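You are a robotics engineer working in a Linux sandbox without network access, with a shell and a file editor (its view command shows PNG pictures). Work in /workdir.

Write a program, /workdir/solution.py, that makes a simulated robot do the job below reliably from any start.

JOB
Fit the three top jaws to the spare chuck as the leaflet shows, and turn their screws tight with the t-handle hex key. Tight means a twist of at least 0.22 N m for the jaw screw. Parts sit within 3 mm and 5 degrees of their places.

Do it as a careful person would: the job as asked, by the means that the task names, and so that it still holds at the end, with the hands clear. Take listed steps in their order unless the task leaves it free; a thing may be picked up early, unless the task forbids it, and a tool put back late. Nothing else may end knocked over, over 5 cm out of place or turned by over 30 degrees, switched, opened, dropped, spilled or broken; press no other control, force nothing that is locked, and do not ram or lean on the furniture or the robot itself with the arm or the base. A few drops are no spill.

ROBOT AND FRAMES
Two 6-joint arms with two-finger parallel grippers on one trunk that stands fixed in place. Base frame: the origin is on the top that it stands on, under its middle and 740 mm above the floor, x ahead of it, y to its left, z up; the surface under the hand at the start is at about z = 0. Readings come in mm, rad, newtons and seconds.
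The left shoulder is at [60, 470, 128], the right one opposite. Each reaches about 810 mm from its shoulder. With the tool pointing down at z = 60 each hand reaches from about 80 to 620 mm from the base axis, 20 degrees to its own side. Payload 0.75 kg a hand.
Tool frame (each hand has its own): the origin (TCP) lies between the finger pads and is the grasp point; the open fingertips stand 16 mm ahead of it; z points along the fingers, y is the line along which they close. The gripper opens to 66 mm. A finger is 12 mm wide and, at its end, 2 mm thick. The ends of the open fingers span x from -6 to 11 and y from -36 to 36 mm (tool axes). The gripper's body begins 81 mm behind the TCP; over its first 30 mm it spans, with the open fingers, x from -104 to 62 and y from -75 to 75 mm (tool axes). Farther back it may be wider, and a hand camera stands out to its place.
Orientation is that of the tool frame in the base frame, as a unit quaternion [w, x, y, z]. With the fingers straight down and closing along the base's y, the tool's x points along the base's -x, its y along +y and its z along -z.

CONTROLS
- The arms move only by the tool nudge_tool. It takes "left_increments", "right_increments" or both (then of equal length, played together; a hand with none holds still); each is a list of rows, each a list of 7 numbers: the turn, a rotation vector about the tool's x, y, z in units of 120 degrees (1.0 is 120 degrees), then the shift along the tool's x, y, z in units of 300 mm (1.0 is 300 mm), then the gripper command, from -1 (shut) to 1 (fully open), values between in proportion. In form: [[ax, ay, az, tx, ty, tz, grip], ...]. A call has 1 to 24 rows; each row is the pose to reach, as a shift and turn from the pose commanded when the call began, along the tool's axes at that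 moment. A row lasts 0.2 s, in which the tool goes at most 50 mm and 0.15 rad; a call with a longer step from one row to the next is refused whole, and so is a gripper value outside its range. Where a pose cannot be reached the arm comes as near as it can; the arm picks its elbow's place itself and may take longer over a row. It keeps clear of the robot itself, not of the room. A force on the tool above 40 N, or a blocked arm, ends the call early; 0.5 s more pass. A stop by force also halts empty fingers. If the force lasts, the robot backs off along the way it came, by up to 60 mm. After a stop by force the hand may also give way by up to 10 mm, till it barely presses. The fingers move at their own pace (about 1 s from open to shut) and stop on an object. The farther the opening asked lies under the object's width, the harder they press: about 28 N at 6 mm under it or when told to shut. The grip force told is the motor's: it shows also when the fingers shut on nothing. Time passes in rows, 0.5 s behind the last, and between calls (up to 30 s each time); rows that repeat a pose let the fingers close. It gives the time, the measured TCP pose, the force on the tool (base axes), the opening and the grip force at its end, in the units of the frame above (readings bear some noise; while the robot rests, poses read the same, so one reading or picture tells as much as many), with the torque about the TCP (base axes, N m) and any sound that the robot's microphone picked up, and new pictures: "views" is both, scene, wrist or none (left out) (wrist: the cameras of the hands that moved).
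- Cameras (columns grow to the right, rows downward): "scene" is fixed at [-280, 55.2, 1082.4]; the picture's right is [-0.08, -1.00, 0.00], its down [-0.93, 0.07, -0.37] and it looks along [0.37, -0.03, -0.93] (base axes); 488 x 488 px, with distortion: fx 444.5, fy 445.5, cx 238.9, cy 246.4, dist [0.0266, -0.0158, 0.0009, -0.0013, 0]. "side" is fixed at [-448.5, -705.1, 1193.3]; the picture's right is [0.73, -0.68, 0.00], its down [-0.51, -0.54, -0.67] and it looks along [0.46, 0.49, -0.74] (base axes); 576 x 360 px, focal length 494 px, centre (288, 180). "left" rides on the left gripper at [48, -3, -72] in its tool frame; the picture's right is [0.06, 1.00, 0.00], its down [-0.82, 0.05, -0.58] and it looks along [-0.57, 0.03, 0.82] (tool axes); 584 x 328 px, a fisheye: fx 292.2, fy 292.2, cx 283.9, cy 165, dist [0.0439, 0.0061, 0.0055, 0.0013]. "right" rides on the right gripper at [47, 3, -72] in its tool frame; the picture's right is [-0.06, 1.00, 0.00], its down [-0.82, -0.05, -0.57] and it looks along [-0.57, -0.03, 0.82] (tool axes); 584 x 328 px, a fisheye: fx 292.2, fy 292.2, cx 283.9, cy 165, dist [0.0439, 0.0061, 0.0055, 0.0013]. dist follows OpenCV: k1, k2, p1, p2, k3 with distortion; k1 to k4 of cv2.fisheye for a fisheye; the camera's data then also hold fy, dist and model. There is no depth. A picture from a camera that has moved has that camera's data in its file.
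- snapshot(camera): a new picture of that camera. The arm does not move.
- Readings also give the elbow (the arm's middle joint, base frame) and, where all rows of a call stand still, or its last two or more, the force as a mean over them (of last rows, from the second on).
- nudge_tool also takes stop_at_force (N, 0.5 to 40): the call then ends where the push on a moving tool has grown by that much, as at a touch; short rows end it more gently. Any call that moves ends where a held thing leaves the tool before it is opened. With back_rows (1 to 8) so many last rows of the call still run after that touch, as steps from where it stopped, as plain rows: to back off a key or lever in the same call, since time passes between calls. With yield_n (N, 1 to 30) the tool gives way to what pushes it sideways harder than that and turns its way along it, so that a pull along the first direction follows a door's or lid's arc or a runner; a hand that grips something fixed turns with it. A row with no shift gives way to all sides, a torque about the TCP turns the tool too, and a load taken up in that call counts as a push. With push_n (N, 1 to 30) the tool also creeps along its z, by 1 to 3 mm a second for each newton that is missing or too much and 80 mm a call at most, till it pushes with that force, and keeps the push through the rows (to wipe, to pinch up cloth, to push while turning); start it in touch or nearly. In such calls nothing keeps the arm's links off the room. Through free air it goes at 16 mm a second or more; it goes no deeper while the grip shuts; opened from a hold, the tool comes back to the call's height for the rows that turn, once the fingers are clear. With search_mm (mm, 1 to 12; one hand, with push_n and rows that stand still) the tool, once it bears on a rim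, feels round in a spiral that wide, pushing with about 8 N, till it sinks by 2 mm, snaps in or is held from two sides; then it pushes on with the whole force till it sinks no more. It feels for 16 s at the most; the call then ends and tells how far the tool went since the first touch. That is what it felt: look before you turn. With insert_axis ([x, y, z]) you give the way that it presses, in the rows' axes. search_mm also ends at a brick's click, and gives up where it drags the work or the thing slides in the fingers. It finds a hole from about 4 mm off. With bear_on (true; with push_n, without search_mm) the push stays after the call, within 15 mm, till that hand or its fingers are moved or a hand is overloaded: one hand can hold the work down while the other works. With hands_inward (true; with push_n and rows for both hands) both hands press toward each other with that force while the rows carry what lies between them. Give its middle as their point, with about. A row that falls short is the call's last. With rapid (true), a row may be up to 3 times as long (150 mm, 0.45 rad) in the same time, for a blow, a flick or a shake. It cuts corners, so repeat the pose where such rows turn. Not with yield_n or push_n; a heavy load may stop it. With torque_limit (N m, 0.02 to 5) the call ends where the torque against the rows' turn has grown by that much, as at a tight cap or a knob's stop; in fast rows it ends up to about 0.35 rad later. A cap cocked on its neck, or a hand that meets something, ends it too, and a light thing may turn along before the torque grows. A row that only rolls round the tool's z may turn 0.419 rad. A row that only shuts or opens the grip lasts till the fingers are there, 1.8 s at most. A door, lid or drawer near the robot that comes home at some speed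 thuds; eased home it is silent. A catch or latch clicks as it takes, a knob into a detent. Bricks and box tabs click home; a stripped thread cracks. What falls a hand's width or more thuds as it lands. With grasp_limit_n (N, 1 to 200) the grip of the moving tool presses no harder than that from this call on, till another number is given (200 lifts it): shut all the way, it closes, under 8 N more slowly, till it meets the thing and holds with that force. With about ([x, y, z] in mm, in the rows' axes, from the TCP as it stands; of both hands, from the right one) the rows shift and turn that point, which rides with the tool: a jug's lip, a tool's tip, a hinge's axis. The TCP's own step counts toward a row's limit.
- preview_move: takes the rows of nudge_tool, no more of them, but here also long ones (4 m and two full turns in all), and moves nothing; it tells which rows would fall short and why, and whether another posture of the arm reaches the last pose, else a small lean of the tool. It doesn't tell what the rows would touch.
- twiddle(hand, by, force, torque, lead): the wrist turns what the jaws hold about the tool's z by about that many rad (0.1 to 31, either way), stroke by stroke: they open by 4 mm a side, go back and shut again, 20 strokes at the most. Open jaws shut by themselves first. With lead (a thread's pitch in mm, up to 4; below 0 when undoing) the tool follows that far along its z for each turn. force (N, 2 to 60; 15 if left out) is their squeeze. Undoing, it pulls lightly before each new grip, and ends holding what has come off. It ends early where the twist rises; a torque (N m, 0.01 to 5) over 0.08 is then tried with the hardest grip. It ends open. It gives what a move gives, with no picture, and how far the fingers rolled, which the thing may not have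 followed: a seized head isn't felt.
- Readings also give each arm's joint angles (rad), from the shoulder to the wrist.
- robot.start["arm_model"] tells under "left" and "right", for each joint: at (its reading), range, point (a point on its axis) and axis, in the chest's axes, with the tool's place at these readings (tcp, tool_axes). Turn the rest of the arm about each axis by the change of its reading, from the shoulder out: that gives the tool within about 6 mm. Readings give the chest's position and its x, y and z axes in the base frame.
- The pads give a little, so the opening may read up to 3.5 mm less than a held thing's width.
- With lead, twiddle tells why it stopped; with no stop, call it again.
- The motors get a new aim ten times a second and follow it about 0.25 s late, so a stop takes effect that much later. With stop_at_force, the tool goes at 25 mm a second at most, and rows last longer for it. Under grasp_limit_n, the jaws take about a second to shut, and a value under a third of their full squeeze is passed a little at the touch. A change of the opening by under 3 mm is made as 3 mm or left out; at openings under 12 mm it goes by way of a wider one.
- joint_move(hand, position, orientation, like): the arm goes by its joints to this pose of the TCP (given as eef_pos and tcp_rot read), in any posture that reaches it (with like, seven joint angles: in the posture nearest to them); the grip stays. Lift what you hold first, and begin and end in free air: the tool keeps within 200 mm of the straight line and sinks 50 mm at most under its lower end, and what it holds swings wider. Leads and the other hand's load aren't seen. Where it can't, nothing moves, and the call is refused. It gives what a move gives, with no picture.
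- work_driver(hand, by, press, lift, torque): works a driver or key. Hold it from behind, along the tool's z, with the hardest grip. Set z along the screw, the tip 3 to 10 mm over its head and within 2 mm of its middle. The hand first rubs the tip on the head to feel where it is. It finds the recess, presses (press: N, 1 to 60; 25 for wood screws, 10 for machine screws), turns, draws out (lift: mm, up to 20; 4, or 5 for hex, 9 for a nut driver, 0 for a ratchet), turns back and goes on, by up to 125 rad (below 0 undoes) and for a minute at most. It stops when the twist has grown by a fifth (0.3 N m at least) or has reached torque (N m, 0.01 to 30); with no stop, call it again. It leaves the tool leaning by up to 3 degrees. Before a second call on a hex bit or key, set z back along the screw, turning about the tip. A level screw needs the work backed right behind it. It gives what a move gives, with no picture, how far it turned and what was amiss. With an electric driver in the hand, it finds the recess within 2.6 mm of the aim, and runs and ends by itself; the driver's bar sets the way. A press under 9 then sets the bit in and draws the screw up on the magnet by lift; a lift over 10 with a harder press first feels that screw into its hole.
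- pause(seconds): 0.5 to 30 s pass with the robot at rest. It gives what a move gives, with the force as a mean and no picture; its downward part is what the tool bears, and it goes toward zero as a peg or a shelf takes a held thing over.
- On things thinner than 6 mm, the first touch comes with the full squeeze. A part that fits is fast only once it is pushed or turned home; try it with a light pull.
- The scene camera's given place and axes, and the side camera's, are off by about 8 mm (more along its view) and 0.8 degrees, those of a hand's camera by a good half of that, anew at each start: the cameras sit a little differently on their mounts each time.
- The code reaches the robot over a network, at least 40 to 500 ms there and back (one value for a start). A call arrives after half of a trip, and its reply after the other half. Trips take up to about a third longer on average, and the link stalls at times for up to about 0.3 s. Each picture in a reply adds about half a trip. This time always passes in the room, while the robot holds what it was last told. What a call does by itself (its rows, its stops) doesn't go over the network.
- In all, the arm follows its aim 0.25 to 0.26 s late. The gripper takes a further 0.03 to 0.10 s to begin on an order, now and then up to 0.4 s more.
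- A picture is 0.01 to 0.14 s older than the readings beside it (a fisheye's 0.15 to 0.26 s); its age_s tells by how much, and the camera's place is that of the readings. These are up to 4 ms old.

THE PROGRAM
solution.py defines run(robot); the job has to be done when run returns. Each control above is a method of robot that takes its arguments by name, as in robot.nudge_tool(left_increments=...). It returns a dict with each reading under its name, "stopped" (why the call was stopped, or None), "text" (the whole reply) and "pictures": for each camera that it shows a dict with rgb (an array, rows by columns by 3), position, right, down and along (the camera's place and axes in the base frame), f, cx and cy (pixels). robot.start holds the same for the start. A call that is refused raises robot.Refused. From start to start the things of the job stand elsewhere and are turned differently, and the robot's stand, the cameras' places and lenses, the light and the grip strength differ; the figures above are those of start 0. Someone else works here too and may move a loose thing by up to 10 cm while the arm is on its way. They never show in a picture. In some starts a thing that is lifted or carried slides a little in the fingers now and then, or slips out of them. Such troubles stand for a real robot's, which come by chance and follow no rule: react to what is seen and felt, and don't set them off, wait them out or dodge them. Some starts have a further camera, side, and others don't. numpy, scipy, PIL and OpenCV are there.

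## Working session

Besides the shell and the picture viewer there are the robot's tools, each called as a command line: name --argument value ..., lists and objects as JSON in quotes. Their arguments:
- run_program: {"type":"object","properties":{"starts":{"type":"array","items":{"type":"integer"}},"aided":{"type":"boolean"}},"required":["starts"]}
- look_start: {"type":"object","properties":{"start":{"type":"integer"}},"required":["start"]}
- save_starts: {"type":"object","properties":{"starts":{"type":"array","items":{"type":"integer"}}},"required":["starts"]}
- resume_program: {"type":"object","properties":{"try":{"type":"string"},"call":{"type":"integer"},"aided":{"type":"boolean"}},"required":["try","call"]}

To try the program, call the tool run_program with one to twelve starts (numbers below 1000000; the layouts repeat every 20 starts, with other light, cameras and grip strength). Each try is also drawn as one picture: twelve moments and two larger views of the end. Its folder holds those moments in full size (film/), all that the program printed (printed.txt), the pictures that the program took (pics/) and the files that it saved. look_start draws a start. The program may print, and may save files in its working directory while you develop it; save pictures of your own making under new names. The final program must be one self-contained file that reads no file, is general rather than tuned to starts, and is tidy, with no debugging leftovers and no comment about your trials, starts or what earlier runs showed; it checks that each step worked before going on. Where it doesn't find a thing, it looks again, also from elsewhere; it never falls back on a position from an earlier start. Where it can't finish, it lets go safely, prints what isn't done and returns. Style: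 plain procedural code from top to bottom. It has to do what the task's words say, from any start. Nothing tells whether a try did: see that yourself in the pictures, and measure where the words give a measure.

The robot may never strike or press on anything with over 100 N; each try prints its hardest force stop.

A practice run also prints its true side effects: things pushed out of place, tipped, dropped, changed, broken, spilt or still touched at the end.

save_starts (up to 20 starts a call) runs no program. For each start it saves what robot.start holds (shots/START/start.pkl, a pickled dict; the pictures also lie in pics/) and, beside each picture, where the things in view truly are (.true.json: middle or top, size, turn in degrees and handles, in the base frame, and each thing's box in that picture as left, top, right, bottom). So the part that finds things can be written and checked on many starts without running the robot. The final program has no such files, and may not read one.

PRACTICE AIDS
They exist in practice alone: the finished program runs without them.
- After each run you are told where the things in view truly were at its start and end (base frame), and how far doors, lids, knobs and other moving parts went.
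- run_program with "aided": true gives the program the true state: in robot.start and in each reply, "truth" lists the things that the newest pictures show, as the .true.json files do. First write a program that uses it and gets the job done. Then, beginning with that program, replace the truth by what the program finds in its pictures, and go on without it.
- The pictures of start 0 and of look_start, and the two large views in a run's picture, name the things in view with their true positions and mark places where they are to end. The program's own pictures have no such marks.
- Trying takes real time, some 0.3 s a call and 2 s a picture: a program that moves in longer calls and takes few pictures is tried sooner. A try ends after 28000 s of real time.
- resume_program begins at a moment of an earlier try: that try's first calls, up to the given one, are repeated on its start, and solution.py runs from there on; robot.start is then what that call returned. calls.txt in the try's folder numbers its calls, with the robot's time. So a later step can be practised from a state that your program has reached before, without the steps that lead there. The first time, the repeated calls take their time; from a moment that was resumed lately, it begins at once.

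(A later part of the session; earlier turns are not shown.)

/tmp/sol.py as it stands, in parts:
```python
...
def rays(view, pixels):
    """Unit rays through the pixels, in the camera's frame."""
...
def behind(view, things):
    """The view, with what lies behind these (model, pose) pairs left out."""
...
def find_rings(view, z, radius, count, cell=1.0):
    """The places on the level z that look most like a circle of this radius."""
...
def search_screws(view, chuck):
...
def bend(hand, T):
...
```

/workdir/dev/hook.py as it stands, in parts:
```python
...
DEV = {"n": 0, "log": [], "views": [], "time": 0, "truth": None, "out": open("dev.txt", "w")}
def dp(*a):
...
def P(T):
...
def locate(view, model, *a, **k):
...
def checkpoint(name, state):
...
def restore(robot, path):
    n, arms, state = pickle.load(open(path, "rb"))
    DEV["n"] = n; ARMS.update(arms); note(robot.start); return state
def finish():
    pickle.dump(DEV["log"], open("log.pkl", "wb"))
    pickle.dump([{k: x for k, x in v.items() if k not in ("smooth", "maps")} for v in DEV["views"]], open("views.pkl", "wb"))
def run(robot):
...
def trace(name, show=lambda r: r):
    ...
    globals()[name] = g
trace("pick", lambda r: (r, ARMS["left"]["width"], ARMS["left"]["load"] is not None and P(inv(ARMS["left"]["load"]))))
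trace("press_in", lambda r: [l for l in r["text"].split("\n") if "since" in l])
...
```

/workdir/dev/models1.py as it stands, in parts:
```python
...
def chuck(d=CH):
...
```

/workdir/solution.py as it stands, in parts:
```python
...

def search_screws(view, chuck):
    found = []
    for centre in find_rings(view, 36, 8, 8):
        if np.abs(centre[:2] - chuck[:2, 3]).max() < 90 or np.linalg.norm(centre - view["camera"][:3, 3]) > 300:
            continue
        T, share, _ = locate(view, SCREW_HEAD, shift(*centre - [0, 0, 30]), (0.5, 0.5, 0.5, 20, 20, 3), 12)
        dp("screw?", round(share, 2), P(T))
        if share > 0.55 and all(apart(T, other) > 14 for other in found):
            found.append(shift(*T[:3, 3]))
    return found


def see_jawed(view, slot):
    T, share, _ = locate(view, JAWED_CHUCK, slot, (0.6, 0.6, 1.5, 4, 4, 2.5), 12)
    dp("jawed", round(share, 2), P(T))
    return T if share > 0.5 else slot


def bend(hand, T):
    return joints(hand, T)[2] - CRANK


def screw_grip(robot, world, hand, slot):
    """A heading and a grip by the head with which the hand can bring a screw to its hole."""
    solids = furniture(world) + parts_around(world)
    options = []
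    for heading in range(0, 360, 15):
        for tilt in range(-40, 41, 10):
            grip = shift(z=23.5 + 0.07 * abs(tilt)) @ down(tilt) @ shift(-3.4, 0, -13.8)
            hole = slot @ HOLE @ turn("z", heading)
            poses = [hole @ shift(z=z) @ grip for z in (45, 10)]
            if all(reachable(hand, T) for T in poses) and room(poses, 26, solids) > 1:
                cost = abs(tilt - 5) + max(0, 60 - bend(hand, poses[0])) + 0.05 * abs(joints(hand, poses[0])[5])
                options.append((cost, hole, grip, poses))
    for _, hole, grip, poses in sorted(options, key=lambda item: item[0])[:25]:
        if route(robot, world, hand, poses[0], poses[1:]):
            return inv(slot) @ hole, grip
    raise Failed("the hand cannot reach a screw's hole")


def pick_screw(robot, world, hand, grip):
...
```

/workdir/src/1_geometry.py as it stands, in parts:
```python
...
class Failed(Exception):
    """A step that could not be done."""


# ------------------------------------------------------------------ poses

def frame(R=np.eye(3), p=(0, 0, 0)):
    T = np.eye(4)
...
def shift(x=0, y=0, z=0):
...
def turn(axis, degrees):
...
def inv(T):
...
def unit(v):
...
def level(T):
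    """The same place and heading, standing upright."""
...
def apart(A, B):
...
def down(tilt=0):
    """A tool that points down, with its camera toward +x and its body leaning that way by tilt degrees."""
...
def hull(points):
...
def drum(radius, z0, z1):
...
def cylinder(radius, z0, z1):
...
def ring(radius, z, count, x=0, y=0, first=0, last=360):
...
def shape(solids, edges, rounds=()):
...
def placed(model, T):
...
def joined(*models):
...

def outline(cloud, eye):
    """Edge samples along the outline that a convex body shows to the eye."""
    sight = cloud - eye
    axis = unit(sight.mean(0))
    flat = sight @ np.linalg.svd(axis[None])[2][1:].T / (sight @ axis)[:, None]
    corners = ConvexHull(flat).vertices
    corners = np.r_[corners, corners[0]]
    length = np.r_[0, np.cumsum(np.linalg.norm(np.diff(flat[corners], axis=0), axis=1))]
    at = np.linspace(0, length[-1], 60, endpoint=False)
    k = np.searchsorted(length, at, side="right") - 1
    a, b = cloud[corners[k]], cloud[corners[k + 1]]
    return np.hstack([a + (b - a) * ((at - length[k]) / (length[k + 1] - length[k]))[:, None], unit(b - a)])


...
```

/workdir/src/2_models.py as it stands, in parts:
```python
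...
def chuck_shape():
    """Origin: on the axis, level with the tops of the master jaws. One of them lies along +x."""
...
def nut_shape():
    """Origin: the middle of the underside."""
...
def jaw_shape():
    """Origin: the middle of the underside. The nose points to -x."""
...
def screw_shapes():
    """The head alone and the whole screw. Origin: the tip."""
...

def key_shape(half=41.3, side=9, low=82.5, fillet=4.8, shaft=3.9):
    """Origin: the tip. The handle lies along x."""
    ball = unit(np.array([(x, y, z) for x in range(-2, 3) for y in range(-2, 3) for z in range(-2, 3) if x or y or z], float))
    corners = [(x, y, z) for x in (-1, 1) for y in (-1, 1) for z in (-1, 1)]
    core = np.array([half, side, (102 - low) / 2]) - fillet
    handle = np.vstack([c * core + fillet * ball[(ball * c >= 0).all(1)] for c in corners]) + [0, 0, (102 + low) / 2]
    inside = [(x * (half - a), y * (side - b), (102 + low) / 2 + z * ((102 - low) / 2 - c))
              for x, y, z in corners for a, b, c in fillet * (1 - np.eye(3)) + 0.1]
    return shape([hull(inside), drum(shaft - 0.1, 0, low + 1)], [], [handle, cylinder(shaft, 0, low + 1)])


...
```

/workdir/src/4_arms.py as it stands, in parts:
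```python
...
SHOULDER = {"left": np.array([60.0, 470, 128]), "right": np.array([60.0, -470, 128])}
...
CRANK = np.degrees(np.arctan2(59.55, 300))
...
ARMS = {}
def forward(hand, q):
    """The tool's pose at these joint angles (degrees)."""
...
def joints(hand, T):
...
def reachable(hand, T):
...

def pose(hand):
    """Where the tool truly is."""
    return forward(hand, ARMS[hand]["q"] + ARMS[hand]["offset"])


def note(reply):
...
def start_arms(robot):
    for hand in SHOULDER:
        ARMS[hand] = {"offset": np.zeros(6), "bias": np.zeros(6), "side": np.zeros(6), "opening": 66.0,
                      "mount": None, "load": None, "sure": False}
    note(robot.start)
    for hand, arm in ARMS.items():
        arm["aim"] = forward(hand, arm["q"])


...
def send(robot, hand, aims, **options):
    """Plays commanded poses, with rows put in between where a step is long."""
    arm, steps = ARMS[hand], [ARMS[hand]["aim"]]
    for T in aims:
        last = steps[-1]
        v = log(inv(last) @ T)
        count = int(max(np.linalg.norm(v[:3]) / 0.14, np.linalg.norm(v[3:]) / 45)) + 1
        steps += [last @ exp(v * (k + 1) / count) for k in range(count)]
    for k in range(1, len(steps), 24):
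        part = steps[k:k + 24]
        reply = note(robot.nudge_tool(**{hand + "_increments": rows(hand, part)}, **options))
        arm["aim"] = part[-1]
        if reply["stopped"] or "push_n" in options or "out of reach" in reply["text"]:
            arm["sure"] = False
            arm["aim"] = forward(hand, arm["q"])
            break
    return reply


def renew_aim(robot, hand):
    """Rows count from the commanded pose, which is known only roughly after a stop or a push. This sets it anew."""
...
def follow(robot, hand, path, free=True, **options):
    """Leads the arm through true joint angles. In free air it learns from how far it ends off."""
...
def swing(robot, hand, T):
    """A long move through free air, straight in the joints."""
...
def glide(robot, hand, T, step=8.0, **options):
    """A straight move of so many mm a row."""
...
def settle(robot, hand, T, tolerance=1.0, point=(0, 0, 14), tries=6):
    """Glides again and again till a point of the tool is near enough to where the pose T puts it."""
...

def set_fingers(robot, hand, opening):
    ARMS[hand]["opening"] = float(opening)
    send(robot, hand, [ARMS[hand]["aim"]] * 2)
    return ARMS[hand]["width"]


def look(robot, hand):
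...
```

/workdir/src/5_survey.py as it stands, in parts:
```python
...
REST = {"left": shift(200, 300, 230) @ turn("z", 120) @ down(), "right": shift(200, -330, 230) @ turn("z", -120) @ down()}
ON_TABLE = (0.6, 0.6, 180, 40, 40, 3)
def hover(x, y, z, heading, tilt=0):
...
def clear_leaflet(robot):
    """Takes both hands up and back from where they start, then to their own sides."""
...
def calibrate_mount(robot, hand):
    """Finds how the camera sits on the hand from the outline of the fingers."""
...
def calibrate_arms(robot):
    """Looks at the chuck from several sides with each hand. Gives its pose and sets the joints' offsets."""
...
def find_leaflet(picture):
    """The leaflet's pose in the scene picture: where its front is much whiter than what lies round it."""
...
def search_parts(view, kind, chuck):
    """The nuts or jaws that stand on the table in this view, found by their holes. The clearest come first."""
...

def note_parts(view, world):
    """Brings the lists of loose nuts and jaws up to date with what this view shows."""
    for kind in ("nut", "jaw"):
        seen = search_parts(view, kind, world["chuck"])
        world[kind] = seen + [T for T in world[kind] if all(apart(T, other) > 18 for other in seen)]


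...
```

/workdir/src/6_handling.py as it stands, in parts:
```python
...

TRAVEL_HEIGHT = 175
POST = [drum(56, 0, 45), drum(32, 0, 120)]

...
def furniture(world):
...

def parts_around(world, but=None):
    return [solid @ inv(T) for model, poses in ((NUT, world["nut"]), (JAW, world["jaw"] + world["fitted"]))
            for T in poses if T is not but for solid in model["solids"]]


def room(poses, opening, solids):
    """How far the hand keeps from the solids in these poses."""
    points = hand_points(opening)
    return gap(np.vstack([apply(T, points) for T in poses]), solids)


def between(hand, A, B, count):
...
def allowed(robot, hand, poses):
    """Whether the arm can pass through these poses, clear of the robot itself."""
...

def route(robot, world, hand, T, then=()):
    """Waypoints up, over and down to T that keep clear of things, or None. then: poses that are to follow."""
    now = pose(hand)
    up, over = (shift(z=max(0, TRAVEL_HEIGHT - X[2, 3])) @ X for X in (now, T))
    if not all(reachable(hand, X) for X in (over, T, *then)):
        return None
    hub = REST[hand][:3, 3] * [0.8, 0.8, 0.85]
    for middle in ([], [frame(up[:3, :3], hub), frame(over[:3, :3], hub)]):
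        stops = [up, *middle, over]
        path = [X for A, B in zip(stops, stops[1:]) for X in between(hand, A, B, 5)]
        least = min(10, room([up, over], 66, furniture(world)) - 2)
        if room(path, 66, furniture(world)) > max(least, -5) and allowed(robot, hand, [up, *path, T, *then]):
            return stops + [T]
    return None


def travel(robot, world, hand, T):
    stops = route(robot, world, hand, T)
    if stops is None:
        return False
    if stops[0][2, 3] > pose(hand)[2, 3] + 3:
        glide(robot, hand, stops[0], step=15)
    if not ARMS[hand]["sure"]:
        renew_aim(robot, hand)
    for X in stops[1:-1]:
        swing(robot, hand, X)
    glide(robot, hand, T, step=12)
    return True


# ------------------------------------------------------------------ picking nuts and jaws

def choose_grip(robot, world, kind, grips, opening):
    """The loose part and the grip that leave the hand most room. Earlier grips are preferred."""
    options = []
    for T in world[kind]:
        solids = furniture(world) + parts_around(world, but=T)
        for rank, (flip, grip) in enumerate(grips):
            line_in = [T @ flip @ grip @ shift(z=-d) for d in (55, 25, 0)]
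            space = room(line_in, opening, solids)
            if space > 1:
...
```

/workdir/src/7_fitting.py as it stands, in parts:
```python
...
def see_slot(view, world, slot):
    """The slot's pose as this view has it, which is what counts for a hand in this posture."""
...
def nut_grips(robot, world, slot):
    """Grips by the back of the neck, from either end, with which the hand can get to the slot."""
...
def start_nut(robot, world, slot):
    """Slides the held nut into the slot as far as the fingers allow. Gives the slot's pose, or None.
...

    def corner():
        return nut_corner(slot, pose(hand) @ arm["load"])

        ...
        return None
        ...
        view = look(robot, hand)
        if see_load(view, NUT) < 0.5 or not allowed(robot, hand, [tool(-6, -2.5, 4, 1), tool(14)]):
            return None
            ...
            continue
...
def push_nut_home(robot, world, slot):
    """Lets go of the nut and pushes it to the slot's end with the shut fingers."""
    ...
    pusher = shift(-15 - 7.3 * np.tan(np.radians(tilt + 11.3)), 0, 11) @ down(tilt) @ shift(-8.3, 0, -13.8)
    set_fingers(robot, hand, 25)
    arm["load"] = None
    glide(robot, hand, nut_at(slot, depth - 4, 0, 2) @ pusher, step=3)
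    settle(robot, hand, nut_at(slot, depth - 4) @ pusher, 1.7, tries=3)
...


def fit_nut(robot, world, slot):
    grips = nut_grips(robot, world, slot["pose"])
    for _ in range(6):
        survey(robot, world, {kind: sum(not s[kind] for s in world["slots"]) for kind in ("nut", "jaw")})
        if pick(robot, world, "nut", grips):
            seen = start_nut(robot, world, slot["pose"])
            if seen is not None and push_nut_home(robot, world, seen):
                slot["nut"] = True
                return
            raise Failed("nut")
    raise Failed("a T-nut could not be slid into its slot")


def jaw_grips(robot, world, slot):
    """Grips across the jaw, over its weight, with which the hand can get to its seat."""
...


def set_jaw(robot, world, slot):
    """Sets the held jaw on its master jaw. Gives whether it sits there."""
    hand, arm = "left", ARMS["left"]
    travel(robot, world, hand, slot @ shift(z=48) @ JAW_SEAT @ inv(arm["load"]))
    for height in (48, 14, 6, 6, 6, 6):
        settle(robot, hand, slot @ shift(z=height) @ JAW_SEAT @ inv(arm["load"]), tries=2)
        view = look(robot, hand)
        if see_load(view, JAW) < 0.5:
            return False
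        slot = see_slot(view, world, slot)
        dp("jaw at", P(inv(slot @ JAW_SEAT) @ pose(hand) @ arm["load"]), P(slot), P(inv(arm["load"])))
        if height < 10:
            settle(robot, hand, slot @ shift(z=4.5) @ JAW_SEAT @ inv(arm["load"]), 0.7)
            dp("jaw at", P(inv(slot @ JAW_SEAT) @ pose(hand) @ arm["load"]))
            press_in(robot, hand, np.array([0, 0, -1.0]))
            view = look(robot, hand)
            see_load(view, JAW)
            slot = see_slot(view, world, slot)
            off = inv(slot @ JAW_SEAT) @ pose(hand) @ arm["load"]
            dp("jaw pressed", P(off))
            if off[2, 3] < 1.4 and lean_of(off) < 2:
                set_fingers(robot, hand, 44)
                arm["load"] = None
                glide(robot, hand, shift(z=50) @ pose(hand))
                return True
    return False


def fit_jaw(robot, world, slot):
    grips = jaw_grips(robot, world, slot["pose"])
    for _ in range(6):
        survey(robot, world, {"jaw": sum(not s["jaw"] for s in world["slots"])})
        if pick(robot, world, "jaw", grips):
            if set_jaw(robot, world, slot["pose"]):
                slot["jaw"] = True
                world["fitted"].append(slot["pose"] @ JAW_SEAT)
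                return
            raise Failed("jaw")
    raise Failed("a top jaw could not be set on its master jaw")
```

View /workdir/v/a.png

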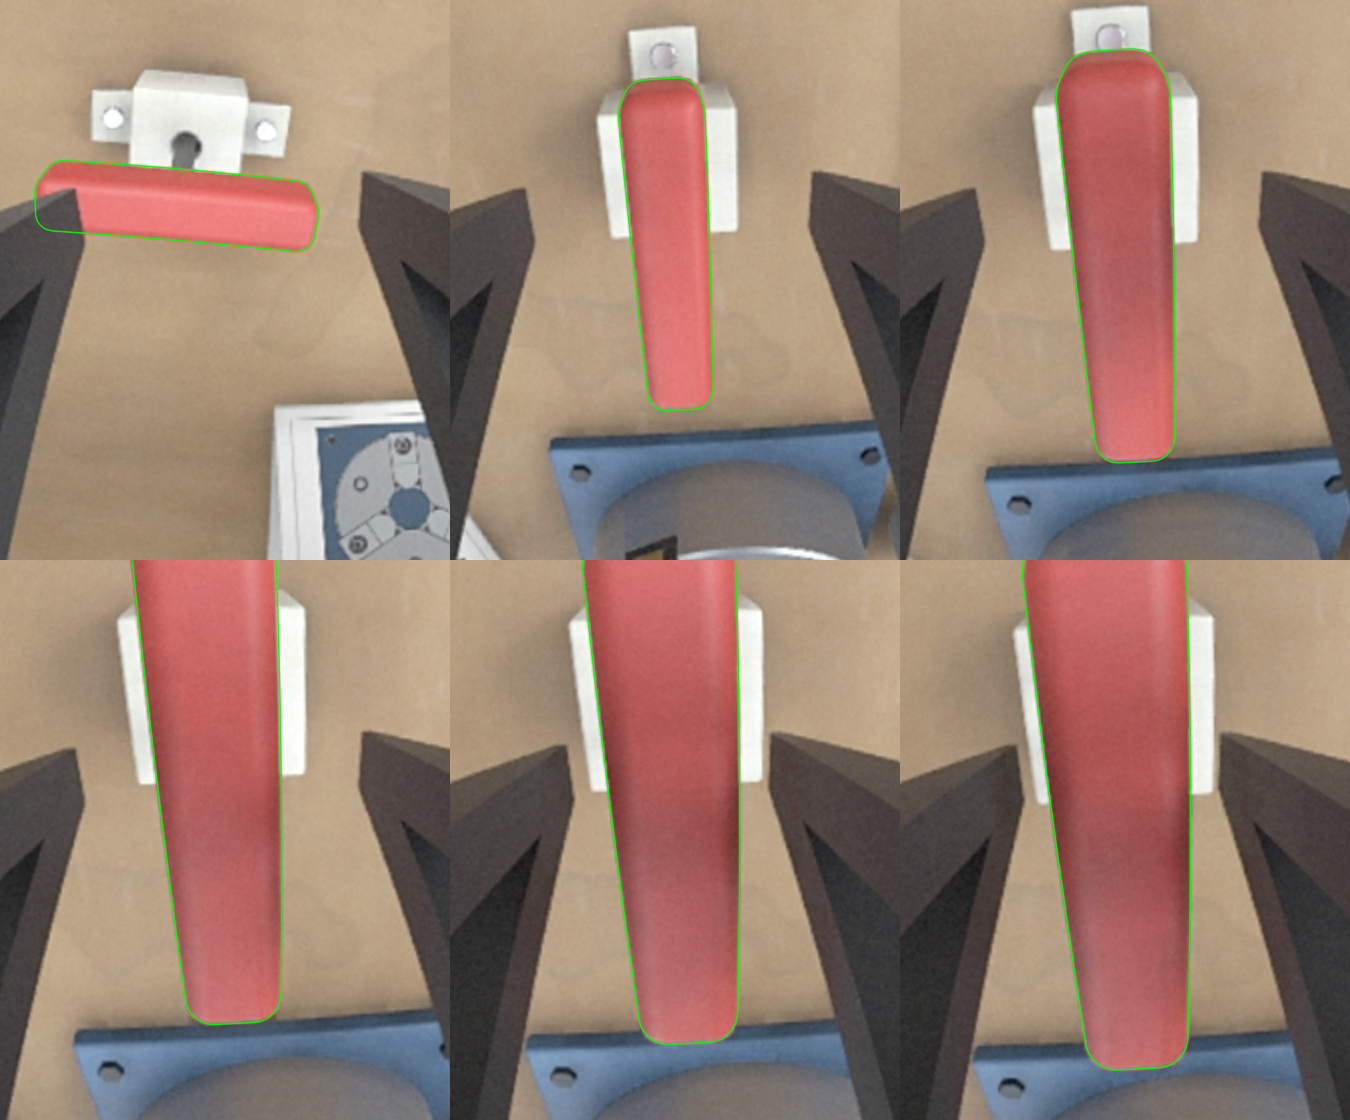

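```bash
cd /workdir && python3 - <<'E'
p='src/2_models.py'; s=open(p).read()
old=s[s.index('def key_shape'):]
new='''def key_shape():
    """Origin: the tip. The handle lies along x."""
    size, fillet = np.array([41.7, 8.8, 10.9]), np.array([5.6, 5.1, 5.1])
    ball = unit(np.array([p for p in np.ndindex(4, 4, 4) if any(p)], float))
    corners = 2 * np.array(list(np.ndindex(2, 2, 2))) - 1
    handle = np.vstack([c * (size - fillet + fillet * ball) for c in corners]) + [0, 0, 91]
    core = np.vstack([c * (size - 0.1 - fillet * (1 - np.eye(3))) for c in corners]) + [0, 0, 91]
    return shape([hull(core), drum(3.8, 0, 81)], [], [handle, cylinder(3.9, 0, 81)])


CHUCK, NUT, JAW, KEY = chuck_shape(), nut_shape(), jaw_shape(), key_shape()
SCREW_HEAD, SCREW = screw_shapes()
CHUCK_HEIGHT = 78.3
NUT_SEAT = shift(68.8, 0, -15.4) @ turn("z", 180)
JAW_SEAT = shift(53.6, 0, 0)
HOLE = shift(68.7)
JAWED_CHUCK = joined(CHUCK, *[placed(JAW, turn("z", a) @ JAW_SEAT) for a in (0, 120, 240)])


'''
s=s.replace(old,new); open(p,'w').write(s)

p='src/1_geometry.py'; s=open(p).read()
s=s.replace('''    """A step that could not be done."""
''','''    """A step that could not be done."""


class Slipped(Exception):
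    """What the hand held has left it."""
''')
s=s.replace('''def outline(cloud''','''def points_of(model):
    return np.vstack([model["edges"][:, :3], *model["rounds"]])


def outline(cloud''')
open(p,'w').write(s)

p='src/4_arms.py'; s=open(p).read()
s=s.replace('''def pose(hand):''','''def bend(hand, T):
    """How far the elbow is bent in this pose."""
    return joints(hand, T)[2] - CRANK


def within_reach(hand, T):
    """The pose, leaned toward the shoulder if the arm would have to be straight for it."""
    axis = unit(np.cross(T[:3, 3] - SHOULDER[hand], [0, 0, 1]))
    for degrees in range(20):
        leaned = frame(Rotation.from_rotvec(axis * np.radians(degrees)).as_matrix() @ T[:3, :3], T[:3, 3])
        if bend(hand, leaned) > 22:
            return leaned
    return T


def pose(hand):''')
s=s.replace('''"mount": None, "load": None, "sure": False}''','''"mount": None, "held": None, "load": None, "sure": False}''')
s=s.replace('''        arm["aim"] = part[-1]
        if reply["stopped"] or "push_n" in options or "out of reach" in reply["text"]:
            arm["sure"] = False
            arm["aim"] = forward(hand, arm["q"])
            break
    return reply
''','''        arm["aim"] = part[-1]
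        if reply["stopped"] or "push_n" in options or "out of reach" in reply["text"]:
            arm.update(aim=forward(hand, arm["q"]), sure=False)
            break
    if arm["held"] and arm["width"] < 4:
        arm["held"] = None
        raise Slipped
    return reply
''')
s=s.replace('''def set_fingers(robot, hand, opening):
    ARMS[hand]["opening"] = float(opening)
''','''def roll(robot, hand, degrees, step=8, feed=0, **options):
    """Turns the tool about its z by so many degrees a row, going forward along it by feed."""
    start, count = ARMS[hand]["aim"], int(abs(degrees) / step) + 1
    return send(robot, hand, [start @ shift(z=feed * s) @ turn("z", degrees * s)
                              for s in np.arange(1, count + 1) / count], **options)


def set_fingers(robot, hand, opening):
    ARMS[hand].update(opening=float(opening), held=None)
''')
open(p,'w').write(s)

p='src/5_survey.py'; s=open(p).read()
old=s[s.index('def note_parts'):]
new='''def search_screws(view, chuck):
    """The screws that stand in the rack, found by their heads."""
    screws = []
    for centre in find_rings(view, 36, 8, 8):
        if np.abs(centre[:2] - chuck[:2, 3]).max() < 90 or np.linalg.norm(centre - view["camera"][:3, 3]) > 300:
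            continue
        T, share, _ = locate(view, SCREW_HEAD, shift(*centre - [0, 0, 30]), ON_TABLE, 12)
        if share > 0.68 and all(apart(T, other) > 14 for other in screws):
            screws.append(level(T))
    return screws


def search_key(view):
    """The key that stands in its holder, found by its red handle: a list of one pose or none."""
    rgb = view["smooth"]
    red = (rgb[..., 0] > 1.9 * rgb[..., 1:].max(2)) & (rgb[..., 0] > 45)
    count, labels, stats, _ = cv2.connectedComponentsWithStats(red.astype(np.uint8))
    for label in 1 + np.argsort(-stats[1:, cv2.CC_STAT_AREA])[:3]:
        pixels = np.argwhere(labels == label)[:, ::-1]
        eye, sight = view["camera"][:3, 3], rays(view, pixels) @ view["camera"][:3, :3].T
        if len(pixels) < 150 or sight[:, 2].max() > -0.3:
            continue
        points = eye + sight * (100 - eye[2]) / sight[:, 2:]
        along = np.linalg.eigh(np.cov(points.T))[1][:, -1]
        guess = shift(*points.mean(0)[:2], 6) @ turn("z", np.degrees(np.arctan2(along[1], along[0])))
        T, share, _ = locate(view, KEY, guess, (0.6, 0.6, 10, 20, 20, 3), 40, [turn("z", a) for a in (-6, 0, 6)])
        if share > 0.55:
            return [level(T)]
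    return []


def note_parts(view, world):
    """Brings the lists of loose things up to date with what this view shows."""
    if view["hand"] == "left":
        found = {kind: search_parts(view, kind, world["chuck"]) for kind in ("nut", "jaw")}
    else:
        found = {"screw": search_screws(view, world["chuck"]), "key": world["key"] or search_key(view)}
    for kind, seen in found.items():
        world[kind] = seen + [T for T in world[kind] if all(apart(T, other) > 18 for other in seen)]


def survey(robot, world, hand, wanted):
    """Looks over the hand's side of the table till as many things of each kind are known as wanted."""
    y0 = world["chuck"][1, 3]
    if hand == "left":
        places = [(150, 280, 10), (170, 240, 170), (150, 330, 90), (90, 210, 110), (220, 350, 80), (150, 180, 10),
                  (220, 170, 80), (160, 370, 170), (220, 440, 80), (170, 380, 10), (170, 140, 170), (80, 290, 110),
                  (110, 120, 60), (170, y0 + 40, 120), (170, y0 - 40, 120)]
    else:
        places = [(x, y0 + y, heading) for x, y, heading in (
            (60, -240, 190), (150, -240, 190), (110, -270, 270), (150, -330, 190), (150, -170, 200), (220, -250, 270))]
    for x, y, heading in places:
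        if all(len(world[kind]) >= count for kind, count in wanted.items()):
            break
        ARMS[hand]["opening"] = 66
        if travel(robot, world, hand, hover(x, y, 155 if hand == "left" else 175, heading, -5)):
            note_parts(look(robot, hand), world)


'''
s=s.replace(old,new); open(p,'w').write(s)

p='src/6_handling.py'; s=open(p).read()
s=s.replace('TRAVEL_HEIGHT = 175\n','')
old=s[s.index('def parts_around'):s.index('def room')]
new='''def parts_around(world, but=None):
    things = [(model, T) for kind, (model, _, _) in KINDS.items() for T in world[kind] if T is not but]
    things += [(JAW, slot["pose"] @ JAW_SEAT) for slot in world["slots"] if slot["jaw"]]
    return [solid @ inv(T) for model, T in things for solid in model["solids"]]


'''
s=s.replace(old,new)
s=s.replace('POST = [','''# The model of each kind of thing, the fingers' opening on it and the opening with which they come to it.
KINDS = {"nut": (NUT, 11.5, 29), "jaw": (JAW, 29.8, 48), "screw": (SCREW, 15.6, 32), "key": (KEY, 14, 48)}
POST = [''')
old=s[s.index('def route('):]
new='''def route(robot, world, hand, T, then=()):
    """Waypoints up, over and down to T that keep clear of things, or None. then: poses that are to follow."""
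    arm = ARMS[hand]
    height = max([210 if arm["held"] is KEY else 175] + [key[2, 3] + 130 for key in world["key"] if key[2, 3] > 50])
    up, over = (within_reach(hand, shift(z=max(0, height - X[2, 3])) @ X) for X in (pose(hand), T))
    if not all(reachable(hand, X) for X in (over, T, *then)):
        return None
    hub = np.r_[0.8 * REST[hand][:2, 3], height + 20]
    for middle in ([], [frame(up[:3, :3], hub), frame(over[:3, :3], hub)]):
        stops = [up, *middle, over]
        path = [X for A, B in zip(stops, stops[1:]) for X in between(hand, A, B, 5)]
        least = min(10, room([up, over], 66, furniture(world)) - 2)
        if room(path, 66, furniture(world)) > max(least, -5) and allowed(robot, hand, [up, *path, T, *then]):
            return stops + [T]
    return None


def travel(robot, world, hand, T):
    stops = route(robot, world, hand, T)
    if stops is None:
        return False
    if stops[0][2, 3] > pose(hand)[2, 3] + 3:
        glide(robot, hand, stops[0], step=15)
    if not ARMS[hand]["sure"]:
        renew_aim(robot, hand)
    for X in stops[1:-1]:
        swing(robot, hand, X)
    glide(robot, hand, T, step=12)
    return True


def rest(robot, world, hand):
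    if apart(pose(hand), REST[hand]) > 30 and not travel(robot, world, hand, REST[hand]):
        raise Failed(f"the {hand} hand finds no way clear of the work")


# ------------------------------------------------------------------ taking hold of things

def choose_grip(robot, world, hand, kind, grips):
    """The loose part and the grip that leave the hand most room. Earlier grips are preferred."""
    options = []
    for T in world[kind]:
        solids = furniture(world) + parts_around(world, but=T)
        for rank, (flip, grip) in enumerate(grips):
            line_in = [T @ flip @ grip @ shift(z=-d) for d in (55, 25, 0)]
            space = room(line_in, KINDS[kind][2], solids)
            if space > 1:
                options.append((min(space, 12) + 0.01 * min(space, 50) - 0.7 * rank, T, flip, grip, line_in))
    for _, T, flip, grip, line_in in sorted(options, key=lambda item: -item[0]):
        if route(robot, world, hand, line_in[0], line_in[1:]):
            return T, flip, grip
    return None


def load(hand):
    """Where the held thing is."""
    return pose(hand) @ ARMS[hand]["load"]


def see_load(view, spread=(0.7, 15, 0.7, 5, 0.5, 5)):
    """Measures how the held thing lies in the fingers, and adds it to what blocks the view.

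    Gives the share of its edges that were found.
    """
    arm = ARMS[view["hand"]]
    pads = np.array([3.4, 0, 10])
    swung = [inv(arm["load"]) @ shift(*pads) @ turn("y", a) @ shift(*-pads) @ arm["load"] @ shift(z=z)
             for a in range(-30, 31, 6) for z in (-3, 0, 3)]
    T, share, _ = locate(view, arm["held"], view["tool"] @ arm["load"], spread)
    if share < 0.7:
        T, share, _ = max((T, share, None), locate(view, arm["held"], view["tool"] @ arm["load"], spread, 20, swung),
                          key=lambda item: item[1])
    if share > 0.5:
        arm["load"] = inv(view["tool"]) @ T
    view["blocked"] = behind(view, [(arm["held"], view["tool"] @ arm["load"])])["blocked"]
    return share


def grasp(robot, hand, kind, T):
    """Shuts the fingers on the thing whose pose is T. Gives whether they stop at its width."""
    model, width, _ = KINDS[kind]
    ARMS[hand]["load"] = inv(pose(hand)) @ T
    if -3.7 < set_fingers(robot, hand, 0) - width < 1.5:
        ARMS[hand]["held"] = model
    return ARMS[hand]["held"] is not None


def pick(robot, world, hand, kind, grips):
    """Takes a loose nut, jaw or screw and lifts it. Gives the pose that it had, or None."""
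    choice = choose_grip(robot, world, hand, kind, grips)
    if choice is None:
        return None
    listed, flip, grip = choice
    model, _, opening = KINDS[kind]
    part = listed @ flip
    ARMS[hand]["opening"] = opening
    travel(robot, world, hand, part @ grip @ shift(z=-55))
    world[kind] = [T for T in world[kind] if T is not listed]
    for distance in (20, 0):
        T, share, _ = locate(look(robot, hand), SCREW_HEAD if kind == "screw" else model, part, ON_TABLE,
                             40 if distance else 12, [turn("z", a) for a in ((0,) if kind == "screw" else (-8, 0, 8))])
        if share < 0.55 or apart(T, part) > 12:
            break
        part = level(T)
        glide(robot, hand, part @ grip @ shift(z=-distance), step=6)
    else:
        settle(robot, hand, part @ grip, tries=4)
        if grasp(robot, hand, kind, part):
            glide(robot, hand, shift(z=25 if kind == "screw" else 12) @ pose(hand), step=4)
            if see_load(look(robot, hand)) > 0.5:
                return part
            glide(robot, hand, part @ grip, step=4, free=False)
        set_fingers(robot, hand, opening)
    glide(robot, hand, part @ grip @ shift(z=-80))
    note_parts(look(robot, hand), world)
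    return None


def lower_into(robot, hand, place, above, needed, overtravel=3):
    """Lowers the held thing onto its place from so high above. Where it is held up, it tries again close by.

    Gives whether it got down to the needed height.
    """
    arm = ARMS[hand]
    for x, y in [(0, 0), (0, 0), *ring(0.9, 0, 4)[:, :2], *ring(1.8, 0, 7)[:, :2]]:
        settle(robot, hand, place @ shift(x, y, above) @ inv(arm["load"]), 0.8, arm["load"][:3, 3], 4)
        before = inv(place) @ load(hand)
        glide(robot, hand, place @ shift(x, y, -overtravel) @ inv(arm["load"]), step=1.5, free=False)
        dp("lower", P(before), P(inv(place) @ load(hand)))
        if (inv(place) @ load(hand))[2, 3] < needed:
            return True
        glide(robot, hand, place @ shift(x, y, above + 3) @ inv(arm["load"]), step=2)
        see_load(look(robot, hand))
    return False


'''
s=s.replace(old,new); open(p,'w').write(s)

p='src/7_fitting.py'; s=open(p).read()
s=s.replace('see_load(view, NUT)','see_load(view)').replace('pose(hand) @ arm["load"]','load(hand)').replace('''    set_fingers(robot, hand, 25)
    arm["load"] = None
''','''    set_fingers(robot, hand, 25)
''')
old=s[s.index('def fit_nut'):s.index('def jaw_grips')]
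new='''def fit_nut(robot, world, slot):
    grips = nut_grips(robot, world, slot["pose"])
    for _ in range(6):
        survey(robot, world, "left", {kind: sum(not s[kind] for s in world["slots"]) for kind in ("nut", "jaw")})
        if pick(robot, world, "left", "nut", grips) is not None:
            seen = start_nut(robot, world, slot["pose"])
            if seen is not None and push_nut_home(robot, world, seen):
                slot["nut"] = True
                return
            raise Failed("nut")
    raise Failed("a T-nut could not be slid into its slot")


'''
s=s.replace(old,new)
old=s[s.index('def set_jaw'):]
new='''def set_jaw(robot, world, slot):
    """Sets the held jaw on its master jaw. Gives whether it sits there."""
    hand, arm = "left", ARMS["left"]
    if not travel(robot, world, hand, slot @ shift(z=48) @ JAW_SEAT @ inv(arm["load"])):
        return False
    for height in (14, 7, None):
        view = look(robot, hand)
        if see_load(view) < 0.5:
            return False
        slot = see_slot(view, world, slot)
        dp("jaw at", P(inv(slot @ JAW_SEAT) @ load(hand)), P(slot), P(inv(arm["load"])))
        if height:
            glide(robot, hand, slot @ shift(z=height) @ JAW_SEAT @ inv(arm["load"]))
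    if not lower_into(robot, hand, slot @ JAW_SEAT, 5.5, 1.3):
        return False
    view = look(robot, hand)
    see_load(view)
    slot = see_slot(view, world, slot)
    dp("jaw pressed", P(inv(slot @ JAW_SEAT) @ load(hand)))
    set_fingers(robot, hand, 44)
    glide(robot, hand, shift(z=30) @ pose(hand))
    view = look(robot, hand)
    slot = see_slot(behind(view, [(JAW, slot @ JAW_SEAT)]), world, slot)
    T, share, _ = locate(view, JAW, slot @ JAW_SEAT, (4, 4, 4, 3, 3, 3), 10)
    dp("jaw sits", round(share, 2), P(inv(slot @ JAW_SEAT) @ T))
    return True


def fit_jaw(robot, world, slot):
    grips = jaw_grips(robot, world, slot["pose"])
    for _ in range(6):
        survey(robot, world, "left", {"jaw": sum(not s["jaw"] for s in world["slots"])})
        if pick(robot, world, "left", "jaw", grips) is not None:
            if set_jaw(robot, world, slot["pose"]):
                slot["jaw"] = True
                return
            raise Failed("jaw")
    raise Failed("a top jaw could not be set on its master jaw")


'''
s=s.replace(old,new); open(p,'w').write(s)
E
cat > src/8_screws.py <<'E'
# ------------------------------------------------------------------ screws

def see_jawed(view, slot):
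    T, share, _ = locate(view, JAWED_CHUCK, slot, (0.6, 0.6, 1.5, 4, 4, 2.5), 12)
    dp("jawed", round(share, 2), P(T))
    return T if share > 0.5 else slot


def hole_of(slot):
    """The upright axis of a slot's screw, from the level of the master jaw's top."""
    return shift(*(slot @ HOLE)[:3, 3])


def screw_grip(robot, world, slot):
    """A heading and a grip by the head with which the right hand can bring a screw to its hole."""
    hand, solids, options = "right", furniture(world) + parts_around(world), []
    for heading in range(0, 360, 15):
        for tilt in range(-40, 41, 10):
            grip = shift(z=23.5 + 0.07 * abs(tilt)) @ down(tilt) @ shift(-3.4, 0, -13.8)
            poses = [hole_of(slot) @ turn("z", heading) @ shift(z=z) @ grip for z in (45, 10)]
            if all(reachable(hand, T) for T in poses) and room(poses, 26, solids) > 1:
                cost = abs(tilt - 5) + max(0, 60 - bend(hand, poses[0])) + 0.05 * abs(joints(hand, poses[0])[5])
                options.append((cost, heading, grip, poses))
    for _, heading, grip, poses in sorted(options, key=lambda item: item[0])[:25]:
        if route(robot, world, hand, poses[0], poses[1:]):
            return heading, grip
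    raise Failed("the hand cannot reach a screw's hole")


def set_screw(robot, world, slot, heading):
    """Stands the held screw in the jaw's hole. Gives whether it is seen there."""
    hand, arm = "right", ARMS["right"]

    def at(height):
        return hole_of(slot) @ turn("z", heading) @ shift(z=height)

    if not travel(robot, world, hand, at(45) @ inv(arm["load"])):
        return False
    for height in (31, 23):
        view = look(robot, hand)
        if see_load(view) < 0.5:
            return False
        slot = see_jawed(view, slot)
        dp("screw", P(inv(arm["load"])), P(inv(at(0)) @ load(hand)))
        settle(robot, hand, at(height) @ inv(arm["load"]), 1.0, arm["load"][:3, 3], 3)
    if not lower_into(robot, hand, at(7), 15, 4):
        return False
    set_fingers(robot, hand, 26)
    glide(robot, hand, shift(z=25) @ pose(hand))
    view = look(robot, hand)
    slot = see_jawed(view, slot)
    T, share, _ = locate(behind(view, [(JAWED_CHUCK, slot)]), SCREW_HEAD, at(2), (2, 2, 0.5, 1, 1, 10), 3,
                         [shift(z=z) for z in range(-6, 16, 3)])
    dp("stands", round(share, 2), P(inv(at(0)) @ T))
    return True


def fit_screw(robot, world, slot):
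    heading, grip = screw_grip(robot, world, slot["pose"])
    dp("grip", heading, P(grip))
    for _ in range(6):
        survey(robot, world, "right", {"screw": sum(not s["screw"] for s in world["slots"]), "key": 1})
        world["screw"] = [shift(*T[:3, 3]) for T in world["screw"]]
        grips = [(turn("z", a), grip) for a in (180, 270, 225, 315, 135, 90)]
        if pick(robot, world, "right", "screw", grips) is not None:
            if set_screw(robot, world, slot["pose"], heading):
                slot["screw"] = True
                return
            raise Failed("screw")
    raise Failed("a screw could not be stood in its jaw")


E
cat > src/9_key.py <<'E'
# ------------------------------------------------------------------ the key

KEY_GRIP = shift(z=77) @ down()
IN_HAND = (0.5, 4, 1, 4, 0.5, 3)
STROKE = 300


def take_key(robot, world, hand):
    """Takes the standing key by its handle, along its shaft, and draws it out. Gives the pose that it had."""
    key, arm = world["key"][0], ARMS[hand]
    flip = min((turn("z", 0), turn("z", 180)), key=lambda F: abs(joints(hand, key @ F @ KEY_GRIP)[5]))
    for _ in range(3):
        arm["opening"] = KINDS["key"][2]
        if not travel(robot, world, hand, within_reach(hand, level(key) @ flip @ shift(22, 0, 55) @ KEY_GRIP)):
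            break
        for x, z in ((18, 38), (0, 0)):
            T, share, _ = locate(look(robot, hand), KEY, key, (2, 2, 8, 1.2, 1.2, 1.5), 25,
                                 [turn("z", a) for a in (-8, -4, 0, 4, 8)])
            dp("key", round(share, 2), P(T))
            if share < 0.5:
                break
            key = T
            glide(robot, hand, within_reach(hand, key @ flip @ shift(x, 0, z) @ KEY_GRIP), step=6)
        else:
            settle(robot, hand, key @ flip @ KEY_GRIP, 0.8, (0, 0, 0))
            if grasp(robot, hand, "key", key):
                dp("key held", arm["width"], P(inv(arm["load"])))
                world["key"] = []
                glide(robot, hand, within_reach(hand, key @ shift(z=48 if key[2, 3] < 50 else 18) @ inv(arm["load"])), step=3)
                return key
            set_fingers(robot, hand, KINDS["key"][2])
    raise Failed(f"the {hand} hand could not take the key")


def key_at(hand, slot, height, wrist, x=0, y=0):
    """The tool's pose with the key upright so high over a screw's axis and the last joint at this angle."""
    arm, tip = ARMS[hand], hole_of(slot) @ shift(x, y, height)
    heading = 0
    for _ in range(2):
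        heading += joints(hand, tip @ turn("z", heading) @ inv(arm["load"]))[5] - wrist
    return tip @ turn("z", heading) @ inv(arm["load"])


def key_room(hand, slot):
    """How well the hand reaches a screw with the key: the bend left in its elbow."""
    return bend(hand, hole_of(slot["pose"]) @ shift(z=38) @ KEY_GRIP)


def twist(reply, hand):
    return reply[hand + "_wrist_torque"][2]


def stroke(robot, hand):
    """Turns the key through one stroke under a light push. Gives whether the twist rose."""
    feed = 0.5
    for _ in range(4):
        reply = roll(robot, hand, STROKE / 4, 4, feed, torque_limit=0.2)
        dp("   ", P(load(hand)), reply[hand + "_contact_force"], twist(reply, hand), ARMS[hand]["width"])
        if reply["stopped"] or twist(reply, hand) > 0.2:
            return True
        feed = np.clip((6 - reply[hand + "_contact_force"][2]) / 3, -1, 2)
    return False


def pull_tight(robot, hand):
    """Turns on in small steps to about twice the twist that is asked, then lets off. Gives the twist that it reached."""
    twists = []
    while len(twists) < 14 and sum(t > 0.46 for t in twists) < 2 and ARMS[hand]["q"][5] < 172:
        twists.append(twist(roll(robot, hand, 2), hand))
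    dp("twists", twists, ARMS[hand]["width"])
    for _ in range(12):
        if twist(roll(robot, hand, -1.5), hand) < 0.05:
            break
    return min(sorted(twists)[-2:], default=0)


def tighten(robot, world, hand, slot):
    """Runs a screw down with the held key and turns it tight. The key stays in its head."""
    arm, seen = ARMS[hand], slot["pose"]
    if not travel(robot, world, hand, within_reach(hand, key_at(hand, seen, 50, 0))):
        raise Failed("the key could not be brought to a screw")
    view = look(robot, hand)
    before = arm["load"]
    dp("key seen", round(see_load(view, IN_HAND), 2), P(inv(before)), P(inv(arm["load"])), before[:3, 3], arm["load"][:3, 3])
    arm["load"] = before
    seen = see_jawed(view, seen)
    top = 28 if slot["tight"] else 31.7
    for x, y in [(0, 0)] * 5 + list(ring(2, 0, 6)[:, :2]):
        glide(robot, hand, key_at(hand, seen, 38, arm["q"][5]), step=3)
        roll(robot, hand, -155 - arm["q"][5])
        settle(robot, hand, key_at(hand, seen, top + 4, -155, x, y), 1.0, arm["load"][:3, 3], 3)
        glide(robot, hand, key_at(hand, seen, top - 4.5, -155, x, y), step=2, free=False)
        dp("down", P(inv(hole_of(seen)) @ load(hand)))
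        rose = stroke(robot, hand)
        tight = rose and pull_tight(robot, hand) > 0.33
        tip = (inv(hole_of(seen)) @ load(hand))[:3, 3]
        dp("stroke", tip, rose, tight)
        if tight or tip[2] < top - 4:
            arm["load"] = inv(pose(hand)) @ shift(-tip[0], -tip[1]) @ load(hand)
            top = max(28, top - 1)
        if tight:
            slot["tight"] = True
            return
        if not arm["sure"]:
            renew_aim(robot, hand)
    raise Failed("a screw did not get tight")


def draw_key(robot, hand):
    renew_aim(robot, hand)
    glide(robot, hand, within_reach(hand, shift(z=18) @ pose(hand)), step=3)


def leave_key(robot, world, hand):
    """Lets go of the key where it stands and takes the hand away."""
    world["key"] = [level(load(hand))]
    set_fingers(robot, hand, 30)
    set_fingers(robot, hand, 56)
    glide(robot, hand, within_reach(hand, shift(z=50) @ pose(hand)), step=5)
    rest(robot, world, hand)


def put_key_back(robot, world, home):
    hand, arm = "right", ARMS["right"]
    for place in (level(home), level(home) @ turn("z", 180)):
        if travel(robot, world, hand, place @ shift(z=50) @ inv(arm["load"])):
            if lower_into(robot, hand, place @ shift(z=25), 17, 5, 0):
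                glide(robot, hand, place @ shift(z=1) @ inv(arm["load"]), step=3, free=False)
                dp("home", P(inv(place) @ load(hand)))
                leave_key(robot, world, hand)
                return
    raise Failed("the key could not be put back")


def tighten_all(robot, world):
    """The right hand fetches the key and tightens what it reaches. For the rest it stands the key in a screw's head."""
    near = [slot for slot in world["slots"] if key_room("right", slot) > 40]
    far = [slot for slot in world["slots"] if key_room("right", slot) <= 40]
    both = max(world["slots"], key=lambda slot: min(key_room("left", slot), key_room("right", slot)))
    home = take_key(robot, world, "right")
    turns = [("right", near)]
    if far:
        turns = [(hand, [slot for slot in slots if slot is not both] + [both]) for hand, slots in (("right", near), ("left", far))]
    for hand, slots in turns:
        if not ARMS[hand]["held"]:
            take_key(robot, world, hand)
        for slot in slots:
            tighten(robot, world, hand, slot)
            checkpoint(f"tight{DEV['n']}", world)
            if far and slot is both:
                leave_key(robot, world, hand)
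            else:
                draw_key(robot, hand)
    if far:
        take_key(robot, world, "right")
    put_key_back(robot, world, home)


E
cat > dev/r4.py <<'E'
def flow(robot, world):
    for name, step in (("nut", fit_nut), ("jaw", fit_jaw), ("screw", fit_screw)):
        if name == "screw": rest(robot, world, "left")
        for k, slot in enumerate(world["slots"]):
            if not slot[name]:
                step(robot, world, slot); checkpoint(f"{name}{k}", world)
    tighten_all(robot, world)
    print("ALL DONE")
def main(robot):
    start_arms(robot)
    world = {"leaflet": find_leaflet(robot.start["pictures"]["scene"])[1], "nut": [], "jaw": [], "screw": [], "key": []}
    clear_leaflet(robot)
    for h in ARMS:
        calibrate_mount(robot, h)
    world["chuck"] = chuck = calibrate_arms(robot)
    dp("chuck", P(chuck), ARMS["left"]["offset"], ARMS["right"]["offset"])
    poses = [chuck @ turn("z", a) for a in (0, 120, 240)]
    world["slots"] = [{"pose": T, "nut": False, "jaw": False, "screw": False, "tight": False} for T in sorted(poses, key=lambda T: T[0, 0] + 0.3 * T[1, 0])]
    checkpoint("cal", world)
    flow(robot, world)
E
python3 - <<'E'
p='/workdir/dev/hook.py'; s=open(p).read()
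s=s.replace('''trace("pick", lambda r: (r, ARMS["left"]["width"], ARMS["left"]["load"] is not None and P(inv(ARMS["left"]["load"]))))''','''trace("pick", lambda r: r is not None and [(P(r), a["width"], P(inv(a["load"]))) for a in ARMS.values() if a["held"]])''')
s=s.replace('''    DEV["n"] = n; ARMS.update(arms); note(robot.start); return state''','''    DEV["n"] = n; ARMS.update(arms); note(robot.start)
    for a in ARMS.values():
        if a.get("held"): a["held"] = min((k[0] for k in KINDS.values()), key=lambda m: abs(len(points_of(m)) - len(points_of(a["held"]))))
    return state''')
open(p,'w').write(s)
E
cat > dev/r7.py <<'E'
def main(robot):
    world = restore(robot, "/workdir/runs/017_start8/ck_screw2.pkl")
    for a in ARMS.values(): a["held"] = None
    for s in world["slots"]: s["tight"] = False
    world["key"] = []
    survey(robot, world, "right", {"key": 1})
    flow(robot, world)
E
./build.sh dev/r4.py dev/r7.py
```

```text
(no output)
```

resume_program --try "017_start8" --call 481

```text
start 8: the program ran to its end; ended at 1226 s after 189 calls; force stops 0; side effects: jaw key is still touched; picture: runs/022_start8/film.png
truly, at the start (base frame, mm): t-nut middle [15.0, 172.0, 9.0], turned 12.0 degrees; top jaw middle [185.0, 137.0, 20.0], turned 33.0 degrees; t-nut middle [4.0, 232.0, 9.0], turned -18.0 degrees; top jaw middle [177.0, 238.0, 20.0], turned -30.0 degrees; t-nut middle [55.0, 306.0, 9.0], turned -3.0 degrees; top jaw middle [248.0, 365.0, 20.0], turned -26.0 degrees; jaw screw middle [50.0, -195.0, 21.0], turned -90.0 degrees; jaw screw middle [50.0, -240.0, 21.0], turned -90.0 degrees; jaw screw middle [50.0, -285.0, 21.0], turned -90.0 degrees; t-handle hex key middle [180.0, -250.0, 57.0], turned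 -90.0 degrees
truly, at the end (base frame, mm): top jaw middle [188.0, 46.0, 98.0], turned 60.0 degrees; top jaw middle [187.0, -47.0, 98.0], turned -61.0 degrees; top jaw middle [106.0, 0.0, 98.0], turned 180.0 degrees; jaw screw middle [90.0, 0.0, 93.0], turned -117.0 degrees; jaw screw middle [195.0, 60.0, 95.0], turned -104.0 degrees; t-handle hex key middle [94.0, -1.0, 159.0], turned 120.0 degrees; leaflet middle [411.0, 35.0, 133.0], turned -82.0 degrees
Traceback (most recent call last):
  File "solution.py", line 1488, in run
    main(Spy(robot))
    ~~~~^^^^^^^^^^^^
  File "solution.py", line 1530, in main
    flow(robot, world)
    ~~~~^^^^^^^^^^^^^^
  File "solution.py", line 1510, in flow
    tighten_all(robot, world)
    ~~~~~~~~~~~^^^^^^^^^^^^^^
  File "solution.py", line 1429, in tighten_all
    tighten(robot, world, hand, slot)
    ~~~~~~~^^^^^^^^^^^^^^^^^^^^^^^^^^
  File "solution.py", line 1387, in tighten
    raise Failed("a screw did not get tight")
<run_path>.Failed: a screw did not get tight

calls 670 time 1226 cpu 1
```

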